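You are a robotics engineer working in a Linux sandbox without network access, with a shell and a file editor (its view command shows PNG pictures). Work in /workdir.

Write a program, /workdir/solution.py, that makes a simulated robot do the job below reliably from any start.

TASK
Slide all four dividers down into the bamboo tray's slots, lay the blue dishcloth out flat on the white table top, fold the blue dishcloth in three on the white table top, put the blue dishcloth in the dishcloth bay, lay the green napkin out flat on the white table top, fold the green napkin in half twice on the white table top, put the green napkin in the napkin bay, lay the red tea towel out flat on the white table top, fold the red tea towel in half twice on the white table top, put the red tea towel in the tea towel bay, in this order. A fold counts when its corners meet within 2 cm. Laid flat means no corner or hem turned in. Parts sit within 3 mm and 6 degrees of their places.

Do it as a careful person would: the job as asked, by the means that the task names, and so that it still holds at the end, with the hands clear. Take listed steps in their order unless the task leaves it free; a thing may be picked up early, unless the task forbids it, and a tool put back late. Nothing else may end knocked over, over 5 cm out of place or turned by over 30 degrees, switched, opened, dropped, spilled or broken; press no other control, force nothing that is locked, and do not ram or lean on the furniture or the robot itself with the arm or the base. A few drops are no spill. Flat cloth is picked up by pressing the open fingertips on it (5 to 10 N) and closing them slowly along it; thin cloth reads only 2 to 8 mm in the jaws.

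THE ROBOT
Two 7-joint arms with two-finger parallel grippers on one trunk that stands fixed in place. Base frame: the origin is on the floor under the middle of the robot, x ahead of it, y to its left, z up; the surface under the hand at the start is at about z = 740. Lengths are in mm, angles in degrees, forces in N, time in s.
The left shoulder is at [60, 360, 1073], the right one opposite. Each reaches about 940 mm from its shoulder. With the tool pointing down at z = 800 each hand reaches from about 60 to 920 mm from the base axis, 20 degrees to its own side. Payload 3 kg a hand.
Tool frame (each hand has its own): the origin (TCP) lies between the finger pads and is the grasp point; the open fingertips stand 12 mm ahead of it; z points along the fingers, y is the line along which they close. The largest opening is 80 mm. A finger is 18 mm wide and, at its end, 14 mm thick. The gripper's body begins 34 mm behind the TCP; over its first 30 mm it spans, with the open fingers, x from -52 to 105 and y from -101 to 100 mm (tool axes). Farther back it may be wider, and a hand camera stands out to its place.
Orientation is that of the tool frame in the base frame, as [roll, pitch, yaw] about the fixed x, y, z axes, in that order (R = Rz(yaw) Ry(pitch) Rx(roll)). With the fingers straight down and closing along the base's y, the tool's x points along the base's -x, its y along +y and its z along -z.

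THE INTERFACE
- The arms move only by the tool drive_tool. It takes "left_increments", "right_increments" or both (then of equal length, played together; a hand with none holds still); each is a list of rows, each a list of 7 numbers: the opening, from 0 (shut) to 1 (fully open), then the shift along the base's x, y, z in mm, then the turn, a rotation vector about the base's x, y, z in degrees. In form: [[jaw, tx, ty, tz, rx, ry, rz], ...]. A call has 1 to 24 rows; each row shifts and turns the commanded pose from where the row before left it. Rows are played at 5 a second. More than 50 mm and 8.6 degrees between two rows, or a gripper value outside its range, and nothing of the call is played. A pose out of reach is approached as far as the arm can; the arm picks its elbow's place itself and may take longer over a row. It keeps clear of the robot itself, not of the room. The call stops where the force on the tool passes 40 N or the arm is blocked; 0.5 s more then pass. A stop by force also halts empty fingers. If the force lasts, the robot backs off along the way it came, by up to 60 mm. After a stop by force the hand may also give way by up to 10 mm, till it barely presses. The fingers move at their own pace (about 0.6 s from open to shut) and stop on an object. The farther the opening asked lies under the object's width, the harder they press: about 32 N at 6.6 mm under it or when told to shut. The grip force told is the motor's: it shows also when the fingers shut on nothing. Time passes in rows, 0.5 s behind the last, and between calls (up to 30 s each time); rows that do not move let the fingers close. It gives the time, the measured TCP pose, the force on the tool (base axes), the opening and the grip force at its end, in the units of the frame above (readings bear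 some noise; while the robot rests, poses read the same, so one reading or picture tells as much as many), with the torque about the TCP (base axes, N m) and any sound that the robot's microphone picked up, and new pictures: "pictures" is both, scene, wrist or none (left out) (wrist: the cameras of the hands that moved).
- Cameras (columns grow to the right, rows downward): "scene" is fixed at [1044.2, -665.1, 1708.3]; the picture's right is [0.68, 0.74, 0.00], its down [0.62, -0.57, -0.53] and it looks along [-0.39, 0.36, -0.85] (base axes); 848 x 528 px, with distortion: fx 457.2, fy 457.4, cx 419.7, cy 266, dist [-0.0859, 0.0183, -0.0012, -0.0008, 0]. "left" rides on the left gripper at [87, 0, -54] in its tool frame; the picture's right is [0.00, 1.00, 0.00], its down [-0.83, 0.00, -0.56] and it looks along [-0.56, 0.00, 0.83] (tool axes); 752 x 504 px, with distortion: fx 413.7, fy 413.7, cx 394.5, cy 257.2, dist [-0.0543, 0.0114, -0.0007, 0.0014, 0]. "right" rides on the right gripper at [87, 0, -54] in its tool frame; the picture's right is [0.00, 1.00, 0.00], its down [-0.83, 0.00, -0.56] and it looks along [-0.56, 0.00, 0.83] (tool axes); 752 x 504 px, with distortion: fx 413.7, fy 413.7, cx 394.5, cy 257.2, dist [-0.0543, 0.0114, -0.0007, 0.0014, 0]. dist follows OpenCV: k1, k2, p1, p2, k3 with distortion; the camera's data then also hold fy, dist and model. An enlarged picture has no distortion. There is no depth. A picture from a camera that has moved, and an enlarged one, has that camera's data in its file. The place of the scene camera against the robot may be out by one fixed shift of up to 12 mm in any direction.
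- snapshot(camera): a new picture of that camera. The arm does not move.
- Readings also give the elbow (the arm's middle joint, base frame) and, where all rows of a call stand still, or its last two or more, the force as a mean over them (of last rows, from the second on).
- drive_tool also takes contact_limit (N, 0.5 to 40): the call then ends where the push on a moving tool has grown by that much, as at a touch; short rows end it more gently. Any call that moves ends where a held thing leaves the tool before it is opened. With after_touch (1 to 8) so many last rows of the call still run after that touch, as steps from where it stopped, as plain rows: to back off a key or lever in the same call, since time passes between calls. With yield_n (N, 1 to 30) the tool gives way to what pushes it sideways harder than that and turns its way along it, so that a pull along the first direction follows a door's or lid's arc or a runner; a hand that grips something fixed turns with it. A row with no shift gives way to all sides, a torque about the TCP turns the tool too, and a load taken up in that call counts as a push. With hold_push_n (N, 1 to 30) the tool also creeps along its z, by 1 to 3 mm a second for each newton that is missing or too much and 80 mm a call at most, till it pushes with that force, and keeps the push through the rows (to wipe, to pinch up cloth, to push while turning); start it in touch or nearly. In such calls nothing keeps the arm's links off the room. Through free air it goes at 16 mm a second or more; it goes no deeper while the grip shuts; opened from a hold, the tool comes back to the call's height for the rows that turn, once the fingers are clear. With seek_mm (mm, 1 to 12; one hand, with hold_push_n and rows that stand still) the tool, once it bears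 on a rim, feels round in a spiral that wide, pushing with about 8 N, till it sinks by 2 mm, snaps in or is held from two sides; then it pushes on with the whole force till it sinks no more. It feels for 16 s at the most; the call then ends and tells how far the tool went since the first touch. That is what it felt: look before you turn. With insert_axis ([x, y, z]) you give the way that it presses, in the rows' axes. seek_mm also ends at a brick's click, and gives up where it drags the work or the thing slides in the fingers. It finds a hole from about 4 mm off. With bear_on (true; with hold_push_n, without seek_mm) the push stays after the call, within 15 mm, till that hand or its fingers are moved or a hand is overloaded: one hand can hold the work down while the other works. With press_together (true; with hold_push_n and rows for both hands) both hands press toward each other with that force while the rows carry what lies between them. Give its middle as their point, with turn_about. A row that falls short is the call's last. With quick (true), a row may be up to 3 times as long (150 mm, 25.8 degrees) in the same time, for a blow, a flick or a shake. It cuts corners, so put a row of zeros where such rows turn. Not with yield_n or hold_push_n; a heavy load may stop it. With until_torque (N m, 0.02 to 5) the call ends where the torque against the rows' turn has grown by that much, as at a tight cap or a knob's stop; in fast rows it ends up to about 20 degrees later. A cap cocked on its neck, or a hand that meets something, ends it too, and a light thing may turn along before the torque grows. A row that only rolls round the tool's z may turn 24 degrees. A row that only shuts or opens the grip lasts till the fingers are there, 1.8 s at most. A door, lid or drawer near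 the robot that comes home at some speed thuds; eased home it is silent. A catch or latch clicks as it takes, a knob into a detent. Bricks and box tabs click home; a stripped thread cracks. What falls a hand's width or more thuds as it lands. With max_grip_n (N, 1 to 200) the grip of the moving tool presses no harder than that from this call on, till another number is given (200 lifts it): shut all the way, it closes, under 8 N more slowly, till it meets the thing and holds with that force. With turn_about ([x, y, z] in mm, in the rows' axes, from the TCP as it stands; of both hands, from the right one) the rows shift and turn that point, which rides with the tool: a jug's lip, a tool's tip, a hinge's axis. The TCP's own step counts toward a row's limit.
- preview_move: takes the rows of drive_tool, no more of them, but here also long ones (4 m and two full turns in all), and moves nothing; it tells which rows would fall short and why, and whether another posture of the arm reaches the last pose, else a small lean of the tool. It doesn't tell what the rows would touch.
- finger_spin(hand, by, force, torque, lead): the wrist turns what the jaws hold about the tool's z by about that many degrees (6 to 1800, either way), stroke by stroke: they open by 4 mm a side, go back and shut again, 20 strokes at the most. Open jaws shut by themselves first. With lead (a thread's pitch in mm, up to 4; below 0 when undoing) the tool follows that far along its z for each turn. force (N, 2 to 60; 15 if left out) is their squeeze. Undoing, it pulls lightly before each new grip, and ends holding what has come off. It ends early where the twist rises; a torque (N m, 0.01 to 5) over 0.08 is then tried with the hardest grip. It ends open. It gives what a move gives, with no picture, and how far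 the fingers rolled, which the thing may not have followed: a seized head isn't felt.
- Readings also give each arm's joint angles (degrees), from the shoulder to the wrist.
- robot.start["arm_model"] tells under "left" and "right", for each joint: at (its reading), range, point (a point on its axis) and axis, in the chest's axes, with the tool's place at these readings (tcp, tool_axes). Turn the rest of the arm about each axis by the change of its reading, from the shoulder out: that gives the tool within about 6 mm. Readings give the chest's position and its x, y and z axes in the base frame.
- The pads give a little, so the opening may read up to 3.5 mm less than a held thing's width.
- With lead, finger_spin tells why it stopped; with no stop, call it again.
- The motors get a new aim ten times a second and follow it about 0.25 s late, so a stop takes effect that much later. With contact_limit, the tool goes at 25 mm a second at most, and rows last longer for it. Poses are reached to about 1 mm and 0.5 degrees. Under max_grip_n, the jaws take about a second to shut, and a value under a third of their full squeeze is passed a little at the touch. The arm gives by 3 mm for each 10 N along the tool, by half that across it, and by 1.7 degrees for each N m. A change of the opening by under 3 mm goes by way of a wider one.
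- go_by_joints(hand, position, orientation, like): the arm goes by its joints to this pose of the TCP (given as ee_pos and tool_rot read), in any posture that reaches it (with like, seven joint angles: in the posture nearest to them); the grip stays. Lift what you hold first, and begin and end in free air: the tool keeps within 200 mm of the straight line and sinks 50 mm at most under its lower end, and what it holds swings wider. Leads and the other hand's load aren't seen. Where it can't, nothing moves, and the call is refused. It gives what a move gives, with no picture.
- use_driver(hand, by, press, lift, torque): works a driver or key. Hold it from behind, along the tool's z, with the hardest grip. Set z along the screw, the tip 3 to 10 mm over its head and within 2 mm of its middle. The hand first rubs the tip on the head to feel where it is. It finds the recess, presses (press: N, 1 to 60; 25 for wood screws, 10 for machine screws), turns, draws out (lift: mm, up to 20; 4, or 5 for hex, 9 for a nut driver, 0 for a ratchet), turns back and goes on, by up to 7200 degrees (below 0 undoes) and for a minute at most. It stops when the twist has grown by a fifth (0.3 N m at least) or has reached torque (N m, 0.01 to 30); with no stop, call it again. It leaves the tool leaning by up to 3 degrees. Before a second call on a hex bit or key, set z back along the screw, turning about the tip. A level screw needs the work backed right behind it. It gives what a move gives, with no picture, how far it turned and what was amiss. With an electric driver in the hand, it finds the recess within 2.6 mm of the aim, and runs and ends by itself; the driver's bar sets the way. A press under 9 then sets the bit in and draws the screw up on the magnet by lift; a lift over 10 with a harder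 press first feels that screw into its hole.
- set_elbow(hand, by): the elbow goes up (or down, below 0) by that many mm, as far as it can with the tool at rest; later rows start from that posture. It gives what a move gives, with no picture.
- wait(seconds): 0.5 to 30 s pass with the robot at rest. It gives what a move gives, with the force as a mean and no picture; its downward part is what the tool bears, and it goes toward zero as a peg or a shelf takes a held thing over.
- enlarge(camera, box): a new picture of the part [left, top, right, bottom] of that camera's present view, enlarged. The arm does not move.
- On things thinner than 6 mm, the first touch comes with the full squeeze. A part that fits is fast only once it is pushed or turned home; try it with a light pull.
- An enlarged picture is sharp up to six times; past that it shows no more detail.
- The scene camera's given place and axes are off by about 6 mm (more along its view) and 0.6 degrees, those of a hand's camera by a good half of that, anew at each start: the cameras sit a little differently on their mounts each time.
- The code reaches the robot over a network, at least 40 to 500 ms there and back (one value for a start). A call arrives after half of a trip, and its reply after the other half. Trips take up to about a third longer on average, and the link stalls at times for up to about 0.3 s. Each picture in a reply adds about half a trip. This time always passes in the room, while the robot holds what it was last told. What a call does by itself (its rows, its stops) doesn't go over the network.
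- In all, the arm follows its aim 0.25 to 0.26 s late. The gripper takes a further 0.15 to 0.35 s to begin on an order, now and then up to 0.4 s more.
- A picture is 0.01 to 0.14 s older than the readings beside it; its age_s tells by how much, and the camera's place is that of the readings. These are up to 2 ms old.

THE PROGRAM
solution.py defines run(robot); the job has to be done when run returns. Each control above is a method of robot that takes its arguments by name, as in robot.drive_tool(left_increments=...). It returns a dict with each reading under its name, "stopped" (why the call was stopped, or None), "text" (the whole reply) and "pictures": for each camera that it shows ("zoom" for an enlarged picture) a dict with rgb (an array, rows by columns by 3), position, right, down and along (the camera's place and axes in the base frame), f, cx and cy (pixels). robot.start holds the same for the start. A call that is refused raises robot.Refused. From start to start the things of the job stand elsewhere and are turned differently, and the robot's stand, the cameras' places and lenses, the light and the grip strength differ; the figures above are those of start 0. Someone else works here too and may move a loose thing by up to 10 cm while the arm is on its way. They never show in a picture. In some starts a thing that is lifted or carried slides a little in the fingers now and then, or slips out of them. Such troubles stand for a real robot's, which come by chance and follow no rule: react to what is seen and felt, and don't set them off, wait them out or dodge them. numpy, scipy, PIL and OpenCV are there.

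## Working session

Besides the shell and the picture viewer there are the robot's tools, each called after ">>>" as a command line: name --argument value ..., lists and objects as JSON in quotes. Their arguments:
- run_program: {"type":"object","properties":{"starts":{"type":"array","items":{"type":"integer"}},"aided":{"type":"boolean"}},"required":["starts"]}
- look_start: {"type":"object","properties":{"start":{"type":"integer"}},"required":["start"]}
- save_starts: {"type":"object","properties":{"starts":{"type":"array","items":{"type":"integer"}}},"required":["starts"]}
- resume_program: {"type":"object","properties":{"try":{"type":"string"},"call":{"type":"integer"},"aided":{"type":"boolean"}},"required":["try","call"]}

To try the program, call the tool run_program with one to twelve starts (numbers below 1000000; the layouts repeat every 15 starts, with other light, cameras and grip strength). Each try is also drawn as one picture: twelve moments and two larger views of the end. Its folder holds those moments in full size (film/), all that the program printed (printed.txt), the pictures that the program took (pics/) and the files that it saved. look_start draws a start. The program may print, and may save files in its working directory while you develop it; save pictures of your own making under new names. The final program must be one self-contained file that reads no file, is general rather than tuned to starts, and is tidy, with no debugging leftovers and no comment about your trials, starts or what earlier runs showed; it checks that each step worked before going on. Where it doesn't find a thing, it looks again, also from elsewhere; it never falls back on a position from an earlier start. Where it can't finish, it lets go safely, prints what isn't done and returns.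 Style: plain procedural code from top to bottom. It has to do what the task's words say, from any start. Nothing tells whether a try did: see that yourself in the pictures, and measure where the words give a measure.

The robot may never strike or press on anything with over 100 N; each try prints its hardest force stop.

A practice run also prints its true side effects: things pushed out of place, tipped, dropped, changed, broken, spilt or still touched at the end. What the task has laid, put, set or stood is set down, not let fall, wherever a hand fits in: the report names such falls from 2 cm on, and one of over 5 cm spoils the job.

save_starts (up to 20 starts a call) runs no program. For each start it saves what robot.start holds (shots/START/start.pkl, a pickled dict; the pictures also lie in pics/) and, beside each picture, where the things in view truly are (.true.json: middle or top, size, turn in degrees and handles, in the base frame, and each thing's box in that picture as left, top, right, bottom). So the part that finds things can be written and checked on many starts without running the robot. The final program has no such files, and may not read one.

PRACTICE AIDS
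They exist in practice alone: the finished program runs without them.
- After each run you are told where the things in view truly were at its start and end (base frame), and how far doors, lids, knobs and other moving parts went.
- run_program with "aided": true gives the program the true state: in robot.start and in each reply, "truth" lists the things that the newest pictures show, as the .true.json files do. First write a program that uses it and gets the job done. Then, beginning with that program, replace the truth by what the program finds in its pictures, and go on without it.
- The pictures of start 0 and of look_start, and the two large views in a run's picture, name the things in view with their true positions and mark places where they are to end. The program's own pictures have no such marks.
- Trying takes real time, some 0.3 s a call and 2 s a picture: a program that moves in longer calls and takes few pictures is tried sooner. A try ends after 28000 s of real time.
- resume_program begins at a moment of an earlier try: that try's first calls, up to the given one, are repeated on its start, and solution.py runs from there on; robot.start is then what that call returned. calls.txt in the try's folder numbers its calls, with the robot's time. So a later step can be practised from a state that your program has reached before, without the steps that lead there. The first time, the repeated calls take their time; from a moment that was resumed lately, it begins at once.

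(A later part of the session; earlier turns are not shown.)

View /workdir/tmp/m.png

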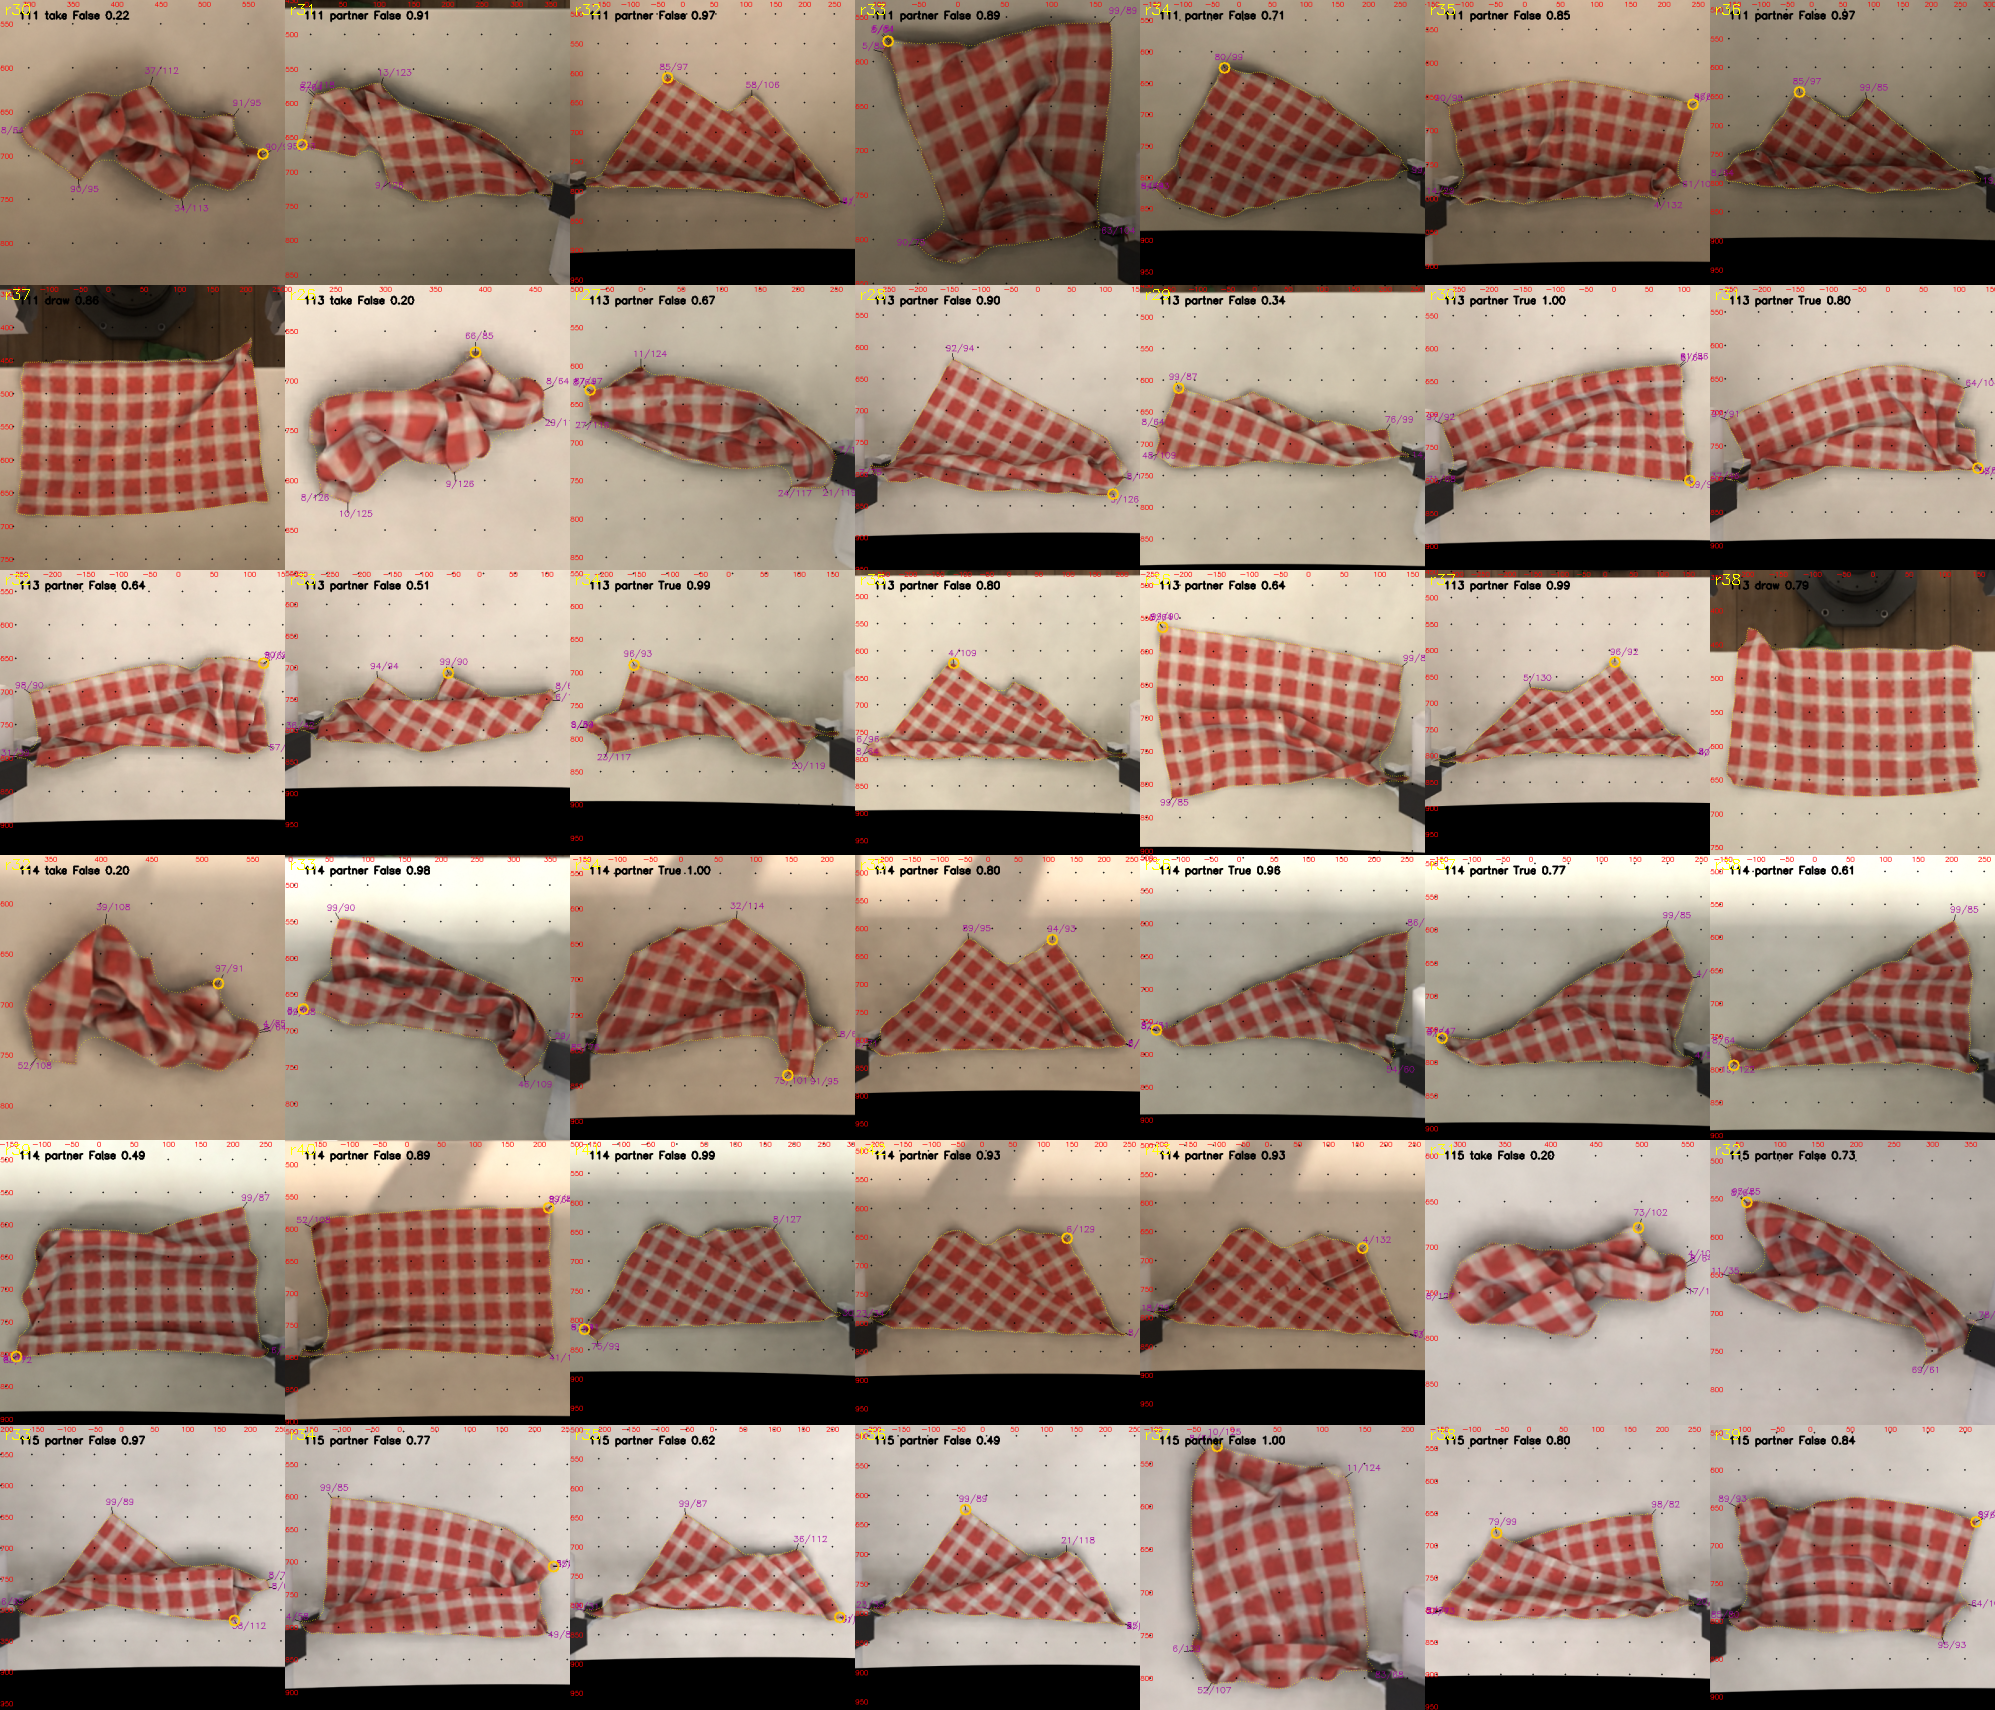

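```bash
cd /workdir && wc -l src/*.py && cat src/f_handling.py
```

```text
  187 src/a_motion.py
  116 src/b_camera.py
  240 src/c_wood.py
  377 src/d_dividers.py
  136 src/e_outline.py
  197 src/f_handling.py
  259 src/g_flatten.py
  200 src/h_folding.py
   35 src/i_run.py
 1747 total


# ---------------------------------------------------------------- handling cloth

SIDE = {"left": 1, "right": -1}
OTHER = {"left": "right", "right": "left"}


def work_place(x, y=0.0):
    """A point of the table, with y counted from the line beside the tray on which the cloths are worked."""
    return np.array([x, np.clip(state["home"][1] + 505, -60, 60) + y, TABLE])


def reaching(hand, p, R):
    """The orientation R, leaning out no more than it must for the hand to reach p."""
    axis = heading(bearing(np.asarray(p) - SHOULDER[hand]) - 90)
    leans = np.arange(0, 71, 2.0)
    margins = [reach_margin(hand, p, turn(axis, lean) @ R) for lean in leans]
    return turn(axis, leans[np.argmax(np.minimum(margins, 8))]) @ R


def carry(hand, p, R, **pace):
    return way(hand, p, reaching(hand, p, R), **pace)


def has_cloth(hand):
    return aim(hand)[2] < 0.1 and 0.8 < opening(hand) < 40


def both_hold():
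    return all(map(has_cloth, HANDS))


def see_cloth(name, near, height):
    """Look down on a cloth till all of it shows. Gives its outline, and where the picture cuts that off."""
    for _ in range(3):
        hand = "left" if near[1] > 0 else "right"
        back = 0 if inside_tray(near) else 0.15 * height
        view = look(hand, near - [back, 0, 0], height, -180 * SIDE[hand], park(OTHER[hand]))
        outline, cut = outline_of(view, name)
        if outline is None or not cut.any():
            break
        near, height = at((outline.min(0) + outline.max(0)) / 2, TABLE), height + 40
    return outline, cut


def find_cloth(name, near, height=480):
    """As see_cloth, but a cloth that isn't there is sought all over the table. The outline is None if it is nowhere."""
    outline, cut = see_cloth(name, near, height)
    for place in (work_place(680, 300), work_place(680, -100), at(state["tray"], TABLE), work_place(900, 100)):
        if outline is None:
            outline, cut = see_cloth(name, place, 540)
    return outline, cut


def over(spot, R, height=0.0):
    """Where the TCP is when the fingertips' lowest edge stands this high over cloth at the spot."""
    edge = FINGERTIP * R[:, 2] - 9 * R[:, 0] * np.clip(R[2, 0] * 8, -1, 1)
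    return at(spot, TABLE + 3 + height) - edge


def leaning(hand, spot, yaw, lean=0.0, most=24):
    """The orientation for a pinch, leaning only so that both fingertips stay level; None where the spot is out of reach."""
    for change in sorted(range(-50, 19, 2), key=abs):
        R = tool(yaw, lean + change, yaw)
        if -most <= lean + change <= 23 and reach_margin(hand, over(spot, R, 28), R) > 2:
            return R
    return None


def press_on(poses, gaps, force):
    """Set the fingertips down on the cloth; poses gives each hand's spot and orientation. Gives whether they got there."""
    def above(height, **pace):
        return both(*[way(hand, over(spot, R, height), R, **pace) for hand, (spot, R) in poses.items()])

    for hand in poses:
        unwind(hand)
    go(both(*[carry(hand, over(spot, R, 80), R, jaw=gaps[hand], speed=450) for hand, (spot, R) in poses.items()],
            *[park(hand) for hand in HANDS if hand not in poses and not has_cloth(hand)]))
    if any(inside_tray(spot, 40) for spot, _ in poses.values()):
        go(above(9, speed=25), contact_limit=4)
    else:
        go(above(28, speed=140), above(6, speed=60))
    if any(np.linalg.norm((position(hand) - over(spot, R))[:2]) > 10 for hand, (spot, R) in poses.items()):
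        note("press_on missed", [position(hand) - over(spot, R) for hand, (spot, R) in poses.items()])
        return False
    for _ in range(3):
        go(both(*[way(hand, rows=5) for hand in poses]), hold_push_n=force)
        if all(state["reply"][hand + "_force"][2] > force / 3 for hand in poses):
            break
    return True


def pinch(poses, gaps, force=7):
    """Press the open fingertips on the cloth and close them slowly along it. Gives whether every hand got hold."""
    if press_on(poses, gaps, force):
        for _ in range(3):
            if not go(both(*[way(hand, jaw=0, rows=3) for hand in poses]), hold_push_n=force)["stopped"]:
                break
    note("pinch", {h: (gaps[h], position(h)[2], opening(h)) for h in poses})
    return all(map(has_cloth, poses))


def rise(hands, height=70):
    go(both(*[carry(hand, aim(hand)[0] + height * UP, aim(hand)[1], speed=200) for hand in hands]))


def let_go(hands, gap=60):
    if hands:
        go(both(*[way(hand, jaw=gap) for hand in hands]))
        rise(hands)


def release(hands, outward, gap):
    """Undo a pinch: the finger on the cloth's side stays where it is while the other one opens toward the bearing."""
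    shifts = {hand: aim(hand)[1][:, 1] * (aim(hand)[1][:, 1] @ heading(outward)) * gap / 2 for hand in hands}
    go(both(*[way(hand, aim(hand)[0] + at(shifts[hand], 0), jaw=gap, rows=5) for hand in hands]),
       both(*[way(hand, rows=2) for hand in hands]))
    if state["reply"]["stopped"]:
        go(both(*[way(hand, jaw=gap) for hand in hands]))
    rise(hands, 90)


def set_down_cloth():
    """Bring whatever cloth is still held well over the table, lower it, and let go with both hands."""
    held = [hand for hand in HANDS if has_cloth(hand)]
    if held:
        nearest = min(aim(hand)[0][0] for hand in held)
        if nearest < state["edge"] + 70:
            inward = [state["edge"] + 230 - nearest, 0, 40]
            go(both(*[carry(hand, aim(hand)[0] + inward, aim(hand)[1], speed=150) if hand in held else park(hand) for hand in HANDS]))
        floor = TABLE + 35 + TRAY_RIM * any(inside_tray(aim(hand)[0], 110) for hand in held)
        go(both(*[carry(hand, at(aim(hand)[0], min(floor, aim(hand)[0][2])), aim(hand)[1], speed=150) for hand in held]))
    let_go(HANDS)


def take_heap(outline):
    """Pinch a cloth somewhere well within its outline, clear of the tray's walls. Gives the hand that holds it, or None."""
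    points, depths = inner_points(outline)
    walls = distance_to(tray_shape()[1:], state["tray"], points + 30 * UP)
    merit = (np.minimum(depths, 45) - 3 * np.maximum(42 - walls, 0) - 3 * np.maximum(state["edge"] + 45 - points[:, 0], 0)
             - np.linalg.norm(points - points.mean(0), axis=1) / 10)
    merits = {hand: merit - np.maximum(np.linalg.norm((points - SHOULDER[hand])[:, :2], axis=1) - 700, 0) ** 2 / 1000
              - 100 * (hand == "left") * inside_tray(points, 100) for hand in HANDS}
    hand = max(HANDS, key=lambda h: merits[h].max())
    spot = points[merits[hand].argmax()]
    gap = 70 if walls[merits[hand].argmax()] > 65 else 44
    R = leaning(hand, spot, bearing(spot - SHOULDER[hand]) - 180 * SIDE[hand], most=34)
    if R is not None and pinch({hand: (spot, R)}, {hand: gap}):
        return hand
    let_go([hand], gap)
    return None


def clear_work_area(names):
    """Move those of these cloths aside that lie where another one is to be spread out."""
    for name, aside in zip(names[::-1], (work_place(670, 430), work_place(880, 350))):
        near = work_place(750, 250)
        for _ in range(3):
            outline, _ = find_cloth(name, near)
            if outline is None or outline[:, 1].min() > work_place(0, 235)[1] - 40 * (outline[:, 0].min() > 790):
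                break
            shot("aside " + name, outline)
            near, hand = middle_of(outline), take_heap(outline)
            if hand:
                R, height = aim(hand)[1], TABLE + 0.75 * CLOTHS[name]["sides"][1]
                goal = aside if hand == "left" else work_place(680, 50)
                go(carry(hand, at(aim(hand)[0], height), R), carry(hand, at(goal, height), R), way(hand, rows=2),
                   carry(hand, at(goal, TABLE + 45), R, speed=150))
                near = at(position(hand), TABLE)
                set_down_cloth()


def hem_leans(axis, span):
    """The yaw and lean of each hand at a hem that runs from the right one to the left one; close together, they lean apart."""
    room = np.interp(wrap(axis - 90) + 90, [0, 45, 90, 135, 180], [255, 175, 175, 195, 285])
    lean = np.clip((room - span) / 6, 0, 17)
    return {hand: (axis - 90 - 90 * SIDE[hand], lean * (1 - 0.3 * SIDE[hand] * heading(axis)[0])) for hand in HANDS}


def hold(span, middle, height, axis, **pace):
    """The waypoint at which a held hem lies along this axis, this high over the place of its middle."""
    ways = []
    for hand, (yaw, lean) in hem_leans(axis, span).items():
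        R = tool(yaw, lean, yaw)
        ways.append(carry(hand, over(middle + SIDE[hand] * span / 2 * heading(axis), R, height), R, **pace))
    return both(*ways)


def swing(span, first, last, **pace):
    """Waypoints that take a held hem in small turns from one (middle, height, axis) to another."""
    count = max(math.ceil(abs(last[2] - first[2]) / 15), 1)
    return [hold(span, *[a + (b - a) * k / count for a, b in zip(first, last)], **pace) for k in range(count + 1)]


def axis_from(right, left):
    return wrap(bearing(left - right) - 90) + 90
```

```bash
cd /workdir && cat src/g_flatten.py
```

```text
# ---------------------------------------------------------------- laying a cloth out flat

# The ways to pinch a corner, as its depth from the tip and the fingers' gap: beside all its layers, or on the top one.
ASTRIDE, ON_TOP = (18, 60), (34, 42)


def is_flat(name, outline):
    short, long = CLOTHS[name]["sides"]
    corners = quadrangle_of(outline)
    misfit = min(np.abs(side_lengths(corners) - [a, b, a, b]).max() for a, b in ((short, long), (long, short)))
    astray, missing = departure(outline, corners)
    return (misfit < 14 and astray < 11 and missing < 9 and area_of(outline) > 0.975 * short * long
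            and corners[:, 0].min() > state["edge"] and first_fold_grip(name, outline) is not None)


def rated_corners(name, outline, cut, origin, shunned, layered):
    """The outline's corners and its point farthest from the origin, each with its worth and style for a pinch.

    shunned lists places that promise less, each with a radius; layered tells that corners may lie on one another."""
    corners = corners_of(outline, cut, CLOTHS[name]["leg"])[:8]
    distances = np.linalg.norm((outline - origin)[:, :2], axis=1) * (outline[:, 0] > state["edge"] + 25)
    k = distances.argmax()
    if not cut[k]:
        around = outline.take(range(k - 35, k + 36), 0, mode="wrap").mean(0)
        corners.append({"tip": outline[k], "inward": bearing(around - outline[k]), "angle": 64, "rating": 0.08})
    for corner in corners:
        corner["misses"] = sum(np.linalg.norm((corner["tip"] - p)[:2]) < radius for p, radius in shunned)
        corner["worth"] = (corner["rating"] + 0.05) * 0.35 ** corner["misses"]
        corner["out"] = np.linalg.norm((corner["tip"] - origin)[:2]) / max(distances[k], 1)
        corner["style"] = ON_TOP if layered and corner["angle"] > 65 else ASTRIDE
    return corners


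def corner_pose(hand, corner, toward=None, apart=1000):
    """The spot and orientation at which a hand pinches a corner, or None.

    toward is the yaw that leaves the corner untwisted; the hand leans back if the other one is not far apart."""
    depth, gap = corner["style"]
    depth += np.clip((88 - corner["angle"]) / 5, 0, 8) + 5 * min(corner["misses"], 2)
    spot = at(corner["tip"] + depth * heading(corner["inward"]), TABLE)
    middle = bearing(spot - SHOULDER[hand]) - 45 * SIDE[hand]
    toward = middle if toward is None else toward
    wanted = toward + wrap(corner["inward"] - toward)
    yaw = np.clip(wanted, max(middle - 155, -40 * SIDE[hand] - 175), min(middle + 155, -40 * SIDE[hand] + 175))
    R = leaning(hand, spot, yaw, np.clip((290 - apart) / 4, 0, 17) * (abs(wrap(yaw - toward)) < 80))
    on_table = spot[0] - abs(heading(yaw)[1]) * (gap / 2 + 7) > state["edge"] + 6 and not inside_tray(spot, 60)
    return (spot, R) if R is not None and on_table and abs(yaw - wanted) < 25 else None


def hands_fit(poses):
    """Whether both hands can stand at these spots without meeting."""
    if any(pose is None for pose in poses.values()):
        return False
    chord = at(sum(SIDE[hand] * (spot - 110 * R[:, 2]) for hand, (spot, R) in poses.items()), 0)
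    facing = [-SIDE[hand] * unit(chord) @ R for hand, (_, R) in poses.items()]
    bulk = sum(max(55, 130 * abs(y) + 15 * abs(x), 115 * x + 30 * abs(y)) for x, y, _ in facing)
    arms = np.interp(bearing(chord), [0, 45, 90, 135, 180], [228, 111, 111, 168, 261])
    return 3 < bearing(chord) < 177 and np.linalg.norm(chord) > max(bulk, arms) + 18


def like_a_side(name, distance):
    """How well a distance between two corners fits a side of the cloth, from 0 to 1; the long side counts for more."""
    return max(weight * math.exp(-((distance - side + 8) / 28) ** 2) for side, weight in zip(CLOTHS[name]["sides"], (0.6, 1.0)))


def best_pair(name, corners):
    """The two corners that promise most when taken with both hands, as {hand: (corner, pose)}; empty if none do."""
    best = (0.12, {})
    for right, left in itertools.permutations(corners, 2):
        distance, axis = np.linalg.norm(left["tip"] - right["tip"]), axis_from(right["tip"], left["tip"])
        merit = right["worth"] * left["worth"] * (0.2 + like_a_side(name, distance)) * (distance > 185)
        if merit > best[0]:
            poses = {"left": corner_pose("left", left, axis - 180, distance), "right": corner_pose("right", right, axis, distance)}
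            if hands_fit(poses):
                best = (merit, {"left": (left, poses["left"]), "right": (right, poses["right"])})
    return best[1]


def best_single(corners):
    """The corner that promises most for one hand, as {hand: (corner, pose)}; empty if none does."""
    for corner in sorted(corners, key=lambda c: -c["worth"] * (0.3 + c["out"])):
        for hand in sorted(HANDS, key=lambda h: np.linalg.norm(corner["tip"] - SHOULDER[h])):
            pose = corner_pose(hand, corner)
            if pose is not None and corner["worth"] > 0.04:
                return {hand: (corner, pose)}
    return {}


def best_partner(name, corners, holder, trust):
    """The corner that the free hand had best take; trust tells how surely the holder has a true corner."""
    hand, held = OTHER[holder], at(position(holder), TABLE)

    def merit(corner):
        distance = np.linalg.norm(corner["tip"] - held) + 12
        return corner["worth"] * (min(trust + 0.2, 1) * like_a_side(name, distance) + 0.4 * corner["out"] ** 2) * (distance > 150)

    for corner in sorted(corners, key=merit, reverse=True):
        ends = {hand: corner["tip"], holder: held}
        toward = axis_from(ends["right"], ends["left"]) - 90 - 90 * SIDE[hand]
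        pose = corner_pose(hand, corner, toward, np.linalg.norm(corner["tip"] - held))
        if merit(corner) > 0.004 and hands_fit({hand: pose, holder: (held, orientation(holder))}):
            return {hand: (corner, pose)}
    return {}


def hang_and_draw(name, hand):
    """Let the cloth hang from one hand, and draw it out over the table so that its other corners show; the hand keeps hold."""
    length, tail = math.hypot(*CLOTHS[name]["sides"]) - 16, -102 * SIDE[hand]
    end, R = work_place(710, SIDE[hand] * (length - 170)), tool(tail)

    def place(back, height, **pace):
        return carry(hand, over(end + back * heading(tail), R, height), R, **pace)

    p, now, _ = aim(hand)
    go(both(carry(hand, at([max(p[0], state["edge"] + 70), p[1]], max(p[2], TABLE + 0.8 * length)), now), park(OTHER[hand])),
       place(length + 50, length + 40, speed=220), way(hand, rows=4))
    if has_cloth(hand):
        go(place(50, 34), place(0, 18, speed=150))


def stretch(name):
    """Lift the cloth with both hands and pull it straight between them. Gives their distance then."""
    short, long = CLOTHS[name]["sides"]
    right, left = aim("right")[0], aim("left")[0]
    span, top = np.linalg.norm((left - right)[:2]) - 6, (work_place(700), long + 5, 90)
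    rise(HANDS, 90)
    if both_hold():
        go(*swing(span, (at((left + right) / 2, TABLE), 130, axis_from(right, left)), top), hold(span, *top, rows=2))
    if both_hold():
        before = position("left") - position("right")
        more = max(math.hypot(short, long) - 10 - span, 10) / 2
        go(both(*[way(hand, aim(hand)[0] + SIDE[hand] * more * heading(90), speed=25) for hand in HANDS]), contact_limit=2.5)
        span += (position("left") - position("right") - before)[1] - 8
    note("stretched", round(np.linalg.norm((left - right)[:2])), round(span), [opening(h) for h in HANDS], (state["reply"]["stopped"] or "")[:70])
    watch("taut", 150)
    return span


def lay_by_hem(name, span, length):
    """Draw the hanging cloth down on the table, and let its held hem go past the near edge, where that falls open.

    The hands keep hold where too little of the cloth lies on the table to keep it there. Gives whether they let go."""
    edge, y = state["edge"], work_place(0)[1]
    end, start = work_place(edge - 20), work_place(min(edge + length + 72, 880))
    go(hold(span, work_place(700), length + 10, 90), hold(span, start, length - 5, 90, speed=150),
       hold(span, start, length - 5, 90, rows=3), hold(span, end + [70, 0, 0], 32, 90, speed=200), hold(span, end, 8, 90, speed=150))
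    view = scene_view([work_place(x, y) for x, y in ((edge, -330), (1000, -330), (1000, 330), (edge, 330))])
    box = (edge + 55, edge + length - 80, y - span / 2 + 15, y + span / 2 - 15)
    covered = ndimage.grey_closing(np.nan_to_num(table_map([view], box, TABLE + 3, 4, colour_test(name)), nan=1), 6)
    note("covered", covered.mean(), both_hold())
    watch("held", 110)
    laid = both_hold() and covered.mean() > 0.78
    if laid:
        let_go(HANDS)
    return laid


def spread(name, span, hand):
    """Draw the hanging cloth out toward the far side, so that its lower corners show, and let go with one hand."""
    height = min(CLOTHS[name]["sides"][1], 290) - 20
    go(hold(span, work_place(530), height + 20, 90, speed=200), hold(span, work_place(530), height, 90, rows=2),
       hold(span, work_place(725), 36, 90, speed=200), hold(span, work_place(775), 12, 90, speed=150))
    spread_out = both_hold()
    if spread_out:
        let_go([hand])
    return spread_out


def draw_smooth(name, outline):
    """Press the shut fingers on the far corners and draw the cloth away by them, which rolls out what lies behind."""
    short, long = CLOTHS[name]["sides"]
    corners, (points, depths) = quadrangle_of(outline), inner_points(outline)
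    length = short if side_lengths(corners)[3] > (short + long) / 2 else long
    near_hem = min(bay_place(name)[0], 590) - short / 6 if CLOTHS[name]["thirds"] else state["edge"] + (36 if length == short else 27)
    poses, pulls = {}, {}
    for hand, corner in zip(HANDS, corners[[2, 1]]):
        spot = points[(np.linalg.norm(points - corner + [20, 14 * SIDE[hand], 0], axis=1) + 20 * np.maximum(12 - depths, 0)).argmin()]
        pull = min(np.clip(near_hem + length - corner[0], 20, 200), 850 - spot[0])
        pulls[hand] = np.array([pull, SIDE[hand] * (2 if pull > 30 else 8), 0])
        poses[hand] = (spot, reaching(hand, over(spot + pulls[hand], DOWN), tool(-(120 if length == short else 138) * SIDE[hand])))
    if hands_fit(poses) and press_on(poses, dict.fromkeys(HANDS, 4), 4):
        go(both(*[way(hand, aim(hand)[0] + pulls[hand], speed=60) for hand in HANDS]), hold_push_n=4)
    note("drawn", pulls, state["reply"]["stopped"])
    rise(HANDS)


def lean_back(hand):
    """The waypoint at which a hand that holds the cloth leaves room for the other one."""
    p, R, _ = aim(hand)
    yaw = yaw_and_swing(hand, R)[0]
    return carry(hand, at(p, TABLE + 38 + 32 * inside_tray(p, 130)), tool(yaw, 20, yaw))


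def lay_out_flat(name, near, layered):
    """Take the cloth by corner after corner till two of one side are held, and lay it down by them. Gives its outline, or None.

    layered tells that the cloth may lie doubled, corner on corner."""
    short, long = CLOTHS[name]["sides"]
    last, trust, taken, shunned, stretches = None, {}, {}, [], 0
    for _ in range(90):
        held = [hand for hand in HANDS if has_cloth(hand)]
        if len(held) == 2:
            span, weaker = stretch(name), min(HANDS, key=trust.get)
            length = span + sum(taken.values())
            side = next((side for side in (short, long) if abs(length - side) < 25), None)
            layered = side is not None or (short == long and length > 1.25 * long)
            last, shunned, near, stretches = None, [], work_place(620), stretches + 1
            trust[OTHER[weaker]] *= 0.8
            if both_hold() and side and lay_by_hem(name, span, short + long - side):
                last, layered = "laid", False
            elif both_hold() and spread(name, span, weaker):
                last, shunned = "spread", [(position(weaker), 70)] * (not side)
            continue
        if held and last != "spread":
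            hang_and_draw(name, held[0])
            last, shunned, layered, near = "spread", [], False, at(position(held[0]), TABLE)
            continue
        on_top = layered and stretches % 3 != 2
        if held:
            hand, spot = OTHER[held[0]], position(held[0])
            view = look(hand, (590, spot[1] + 270 * SIDE[hand]), 480, -180 * SIDE[hand], lean_back(held[0]))
            outline, cut = outline_of(view, name)
            corners = [] if outline is None else rated_corners(name, outline, cut, spot, shunned, on_top)
            chosen = best_partner(name, corners, held[0], trust[held[0]]) if len(shunned) < 4 else {}
            shot("partner %s %.2f" % (on_top, trust[held[0]]), outline, corners, [c["tip"] for c, _ in chosen.values()])
            if not chosen:
                set_down_cloth()
                last, shunned, near = None, [(spot, 70)] * int(trust[held[0]] < 0.5), work_place(650)
                continue
        else:
            outline, cut = find_cloth(name, near)
            if outline is None or is_flat(name, outline):
                return outline
            near, share = middle_of(outline), area_of(outline) / short / long
            if share > {"laid": 0.55, "drawn": 0.93}.get(last, 9):
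                shot("draw %.2f" % share, outline)
                draw_smooth(name, outline)
                last, near = "drawn" if last == "laid" else None, near + [40, 0, 0]
                continue
            corners = rated_corners(name, outline, cut, near, shunned, on_top and share < 0.65)
            chosen = (last != "laid" and best_pair(name, corners)) or best_single(corners)
            shot("take %s %.2f" % (on_top, share), outline, corners, [c["tip"] for c, _ in chosen.values()])
            last = None
            if not chosen:
                hand = take_heap(outline)
                trust[hand], taken[hand] = 0, 35
                continue
        gaps = {hand: corner["style"][1] for hand, (corner, _) in chosen.items()}
        pinch({hand: pose for hand, (_, pose) in chosen.items()}, gaps)
        for hand, (corner, (spot, _)) in chosen.items():
            trust[hand] = corner["rating"] * (0.2 if layered and corner["angle"] > 65 else 1) + 0.25 * len(held)
            taken[hand] = 5 + 0.7 * np.linalg.norm(corner["tip"] - spot)
            if not has_cloth(hand):
                shunned += [(corner["tip"], 15)] * (1 if np.linalg.norm(position(hand) - spot) < 35 else 4)
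        let_go([hand for hand in chosen if not has_cloth(hand)], max(gaps.values()))
    set_down_cloth()
    return None
```

```bash
cd /workdir && cat src/h_folding.py src/i_run.py
```

```text
# ---------------------------------------------------------------- folding a cloth and putting it in its bay

FARTHEST_BAY = 735.0


def bay_place(name, inward=TRAY_WIDTH / 2, z=TABLE):
    """A point on the middle line of the cloth's bay, this far in from the outside of the tray's left wall."""
    return placed(state["tray"], [BAYS[name][0] * state["way round"], TRAY_WIDTH / 2 - inward, z - TABLE])


def grip_across(corners, share):
    """The poses for pinching a cloth at its left and right side, this share of the way along it; None if out of reach."""
    right, left = corners[0] + share * (corners[1] - corners[0]), corners[3] + share * (corners[2] - corners[3])
    axis = axis_from(right, left)
    spots = {"left": at(left - 11 * heading(axis), TABLE), "right": at(right + 11 * heading(axis), TABLE)}
    leans = hem_leans(axis, np.linalg.norm(spots["left"] - spots["right"]))
    poses = {hand: (spot, leaning(hand, spot, *leans[hand], most=36)) for hand, spot in spots.items()}
    return poses if -15 < axis < 195 and all(R is not None for _, R in poses.values()) else None


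def first_fold_grip(name, outline):
    """The poses for pinching a flat cloth to fold it along its long sides; None where it lies badly for that."""
    corners, (short, long) = quadrangle_of(outline), CLOTHS[name]["sides"]
    if CLOTHS[name]["thirds"]:
        return grip_across(corners, 2 / 3) if abs(axis_from(*corners[[0, 3]]) - 90) < 25 else None
    turned = [np.roll(corners, k, 0) for k in (0, 1, -1)]
    grips = [grip_across(c, 1 / 2) for c in turned if side_lengths(c)[3] > long - 30]
    return next((grip for grip in grips if grip), None)


def take_across(poses, gap, force):
    """Pinch with both hands. Gives the span, the middle and the axis of the line between them, or None."""
    if poses and pinch(poses, dict.fromkeys(HANDS, gap), force):
        left, right = poses["left"][0], poses["right"][0]
        return np.linalg.norm(left - right) - 2, (left + right) / 2, axis_from(right, left)
    let_go(HANDS, gap)
    return None


def fold_in_three(name, outline, gap):
    """Carry the line two thirds of the way in over to the near hem, so that the cloth lies in three layers."""
    line = take_across(first_fold_grip(name, outline), gap, 8)
    if line:
        span, middle, axis = line
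        third = CLOTHS[name]["sides"][0] / 3
        radius = third - gap / 2
        arc = ((15 - third, 18), (-0.4 * radius, 0.7 * radius), (0.3 * radius, 0.75 * radius), (0.75 * radius, 0.5 * radius), (radius - 3, 13))
        lay_crease(gap, axis + 90, *[hold(span, middle + (third + s) * heading(axis + 90), height, axis, speed=80) for s, height in arc])
    state["facing"] = 90
    return middle_of(outline)


def lay_crease(gap, outward, *ways):
    """Carry the pinched crease along the waypoints and undo the pinch; a cloth that has left one hand is just set down."""
    if both_hold():
        go(*ways)
        watch("down", 70)
    if both_hold():
        release(HANDS, outward, gap)
    else:
        set_down_cloth()


def fold_once(name, outline, gap):
    """Lift the cloth by its middle line till both halves hang, and draw them down on the table, crease first.

    The strip is laid aslant, so that both hands fit at its middle."""
    short, place, back = CLOTHS[name]["sides"][0], work_place(665, 20), heading(-45)
    line = take_across(first_fold_grip(name, outline), gap, 8)
    if line:
        span, middle, axis = line
        free, crease = (short - gap) / 2, place - (short / 4 - gap / 2) * back
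        start = crease + (free + 45) * back
        go(*swing(span, (middle, free + 25, axis), (start, free + 25, 45), speed=130), hold(span, start, free + 15, 45, rows=4))
        path = ((free + 20, free - 10), (free / 2 + 32, free / 2 + 5), (40, 25), (0, 7))
        lay_crease(gap, 135, *[hold(span, crease + s * back, height, 45, speed=120) for s, height in path])
    return place


def fold_again(name, outline, gap):
    """Lift the strip by its middle, and draw both halves over the table's near edge, which lays them on one another."""
    long = CLOTHS[name]["sides"][1]
    crease = work_place(np.clip(bay_place(name)[0], state["edge"] + long / 2 + 50, FARTHEST_BAY - 15))
    line = take_across(grip_across(seen_along(quadrangle_of(outline), 45), 1 / 2), gap, 9)
    if line:
        span, middle, axis = line
        height, brink = (long - gap) / 2 + 25, work_place(state["edge"] - 90)
        go(*swing(span, (middle, height, axis), (work_place(580), height, 90), speed=130))
        watch("lifted", 80)
        lay_crease(gap, 0, hold(span, brink, height, 90, speed=200), hold(span, brink, 14, 90, speed=200), hold(span, brink, 14, 90, rows=2),
                   hold(span, crease - [40, 0, 0], 14, 90, speed=130), hold(span, crease, 7, 90, speed=100))
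    state["facing"] = 180
    return crease - [long / 4, 0, 0]


def take_crease(edge, inward):
    """Pinch a folded cloth at the middle of its last crease: one finger rests on it, the other pushes the crease to that."""
    gap, u = 40, heading(inward)
    if press_on({"right": (edge + 12 * u, tool(inward - 90))}, {"right": gap}, 3):
        p = aim("right")[0]
        go(way("right", jaw=gap * 7 / 8), way("right", p + 14 * u, jaw=0, rows=7), way("right", p + 16 * u),
           way("right", rows=2), hold_push_n=3)
    note("crease", position("right"), opening("right"), state["reply"]["stopped"])
    return has_cloth("right")


def tow(name, inward, trail):
    """Tow the held cloth over the table and the tray's wall into its bay.

    The hand turns as the cloth trails behind it, and swings wide to bring the tail in line with the bay."""
    p, R, _ = aim("right")
    offset, tail = yaw_and_swing("right", R)[0] - inward, at(p, TABLE) + trail * heading(inward)
    end, across = TRAY_WIDTH / 2 + 0.45 * trail + 5, heading(state["tray"][3])
    depths, heights = (-100, -25, 30, 0.6 * end, end - 25, end), (p[2] - TABLE + 16, 90, 90, 63, 38, 24)
    ways, p = [way("right", p + 12 * UP, speed=60)], at(p, TABLE)
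    depth = TRAY_WIDTH / 2 - own_axes(state["tray"], p)[1]
    while depth < end - 1:
        wide = np.clip(0.6 * (bay_place(name) - tail) @ across, -45, 45) * np.clip(-depth / 120, 0, 1)
        p = p + min(23, end - depth) * unit(bay_place(name, depth + 60) + wide * across - p)
        depth, tail = TRAY_WIDTH / 2 - own_axes(state["tray"], p)[1], p + trail * unit(tail - p)
        ways.append(way("right", p + np.interp(depth, depths, heights) * UP, tool(bearing(tail - p) + offset), speed=120))
    go(*ways)
    state["facing"] = yaw_and_swing("right", orientation("right"))[0] - offset
    watch("towed", 70)


def put_in_bay(name, near):
    """Bring the bay within reach, and tow the folded cloth into it."""
    if locate_tray() is not None and bay_place(name)[0] > FARTHEST_BAY + 10:
        slide_tray(state["tray"] - [bay_place(name)[0] - FARTHEST_BAY, 0, 0, 0, 0, 0])
        locate_tray()
    outline, _ = find_cloth(name, near, 380)
    if outline is None:
        return
    corners = seen_along(quadrangle_of(outline), state["facing"])
    edge, tail = at(corners[[0, 3]].mean(0), TABLE), at(corners[[1, 2]].mean(0), TABLE)
    inward, length = bearing(tail - edge) % 360, np.linalg.norm(tail - edge)
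    if CLOTHS[name]["thirds"]:
        if pinch({"right": (edge + 20 * heading(inward), tool(inward))}, {"right": 80}, 9):
            tow(name, inward, length - 20)
        let_go(["right"], 50)
    else:
        if take_crease(edge, inward):
            tow(name, inward, length - 30)
        release(["right"], state["facing"] - 180, 40)


def fits_size(outline, width, length, slack):
    """Whether an outline is a rectangle of this size, closely enough for the corners of its layers to meet."""
    corners = quadrangle_of(outline)
    sides = side_lengths(corners)
    misfits = [sides - [a, b, a, b] for a, b in ((width, length), (length, width))]
    return any(-20 * slack < m.min() and m.max() < 14 * slack for m in misfits) and max(departure(outline, corners)) < 14 * slack


def stage_of(name, outline, slack):
    """How far a cloth has come, as far as its outline tells."""
    short, long = CLOTHS[name]["sides"]
    folded = (short / 3, long) if CLOTHS[name]["thirds"] else (short / 2, long / 2)
    if inside_tray(outline).any():
        in_bay = (np.abs((outline - bay_place(name)) @ axes_of(state["tray"]))[:, :2] < [BAYS[name][1] / 2 + 8, 156]).all()
        return "in its bay" if in_bay and fits_size(outline, *folded, slack + 0.4) else "crumpled"
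    if fits_size(outline, *folded, slack):
        return "folded"
    if fits_size(outline, short / 2, long, slack - 0.2):
        return "folded once"
    return "flat" if is_flat(name, outline) else "crumpled"


def put_away(name):
    """Lay a cloth flat, fold it and put it in its bay. A step that fails is repeated; a spoilt fold is begun anew."""
    stages = ["crumpled", "flat"] + ["folded once"] * (not CLOTHS[name]["thirds"]) + ["folded", "in its bay"]
    stage, near, repeats, setbacks = "crumpled", work_place(700, 250), 0, 0
    while stage != "in its bay" and setbacks < 6:
        if stage == "crumpled":
            outline = lay_out_flat(name, near, setbacks > 0)
        else:
            if stage == "folded":
                put_in_bay(name, near)
                near = bay_place(name)
            elif stage == "folded once":
                near = fold_again(name, outline, 56 + 7 * repeats)
            elif CLOTHS[name]["thirds"]:
                near = fold_in_three(name, outline, 42 + 5 * repeats)
            else:
                near = fold_once(name, outline, 42 + 5 * repeats)
            outline, _ = find_cloth(name, near, 400)
        if outline is None:
            break
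        shown, near = stage_of(name, outline, 1 + 0.12 * setbacks), middle_of(outline)
        shot("%s > %s" % (stage, shown), outline, marks=quadrangle_of(outline), fold=True)
        if shown == stages[stages.index(stage) + 1]:
            stage, repeats = shown, 0
        elif shown == stage and repeats < 2:
            repeats += 1
        else:
            stage, repeats, setbacks = "crumpled", 0, setbacks + 1
    return stage


# ---------------------------------------------------------------- the job

def do_job(undone):
    """Work through the job in its order, striking each step that is done from the list."""
    if not survey():
        return
    state["home"] = state["tray"].copy()
    filled = put_in_dividers()
    put_tray_back()
    if not filled:
        return
    undone.pop(0)
    calibrate_left_camera()
    names = list(CLOTHS)
    for k, name in enumerate(names):
        clear_work_area(names[k + 1:])
        if put_away(name) != "in its bay":
            break
        undone.pop(0)
    put_tray_back()


def run(robot):
    begin(robot)
    undone = ["slide the dividers into the tray's slots"] + [f"lay out and fold the {name} and put it in its bay" for name in CLOTHS]
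    try:
        do_job(undone)
    except robot.Refused as refusal:
        print("Stopped, since a move was refused:", refusal)
    set_down_cloth()
    go(both(*map(park, HANDS)))
    for step in undone:
        print("Not done:", step)
```

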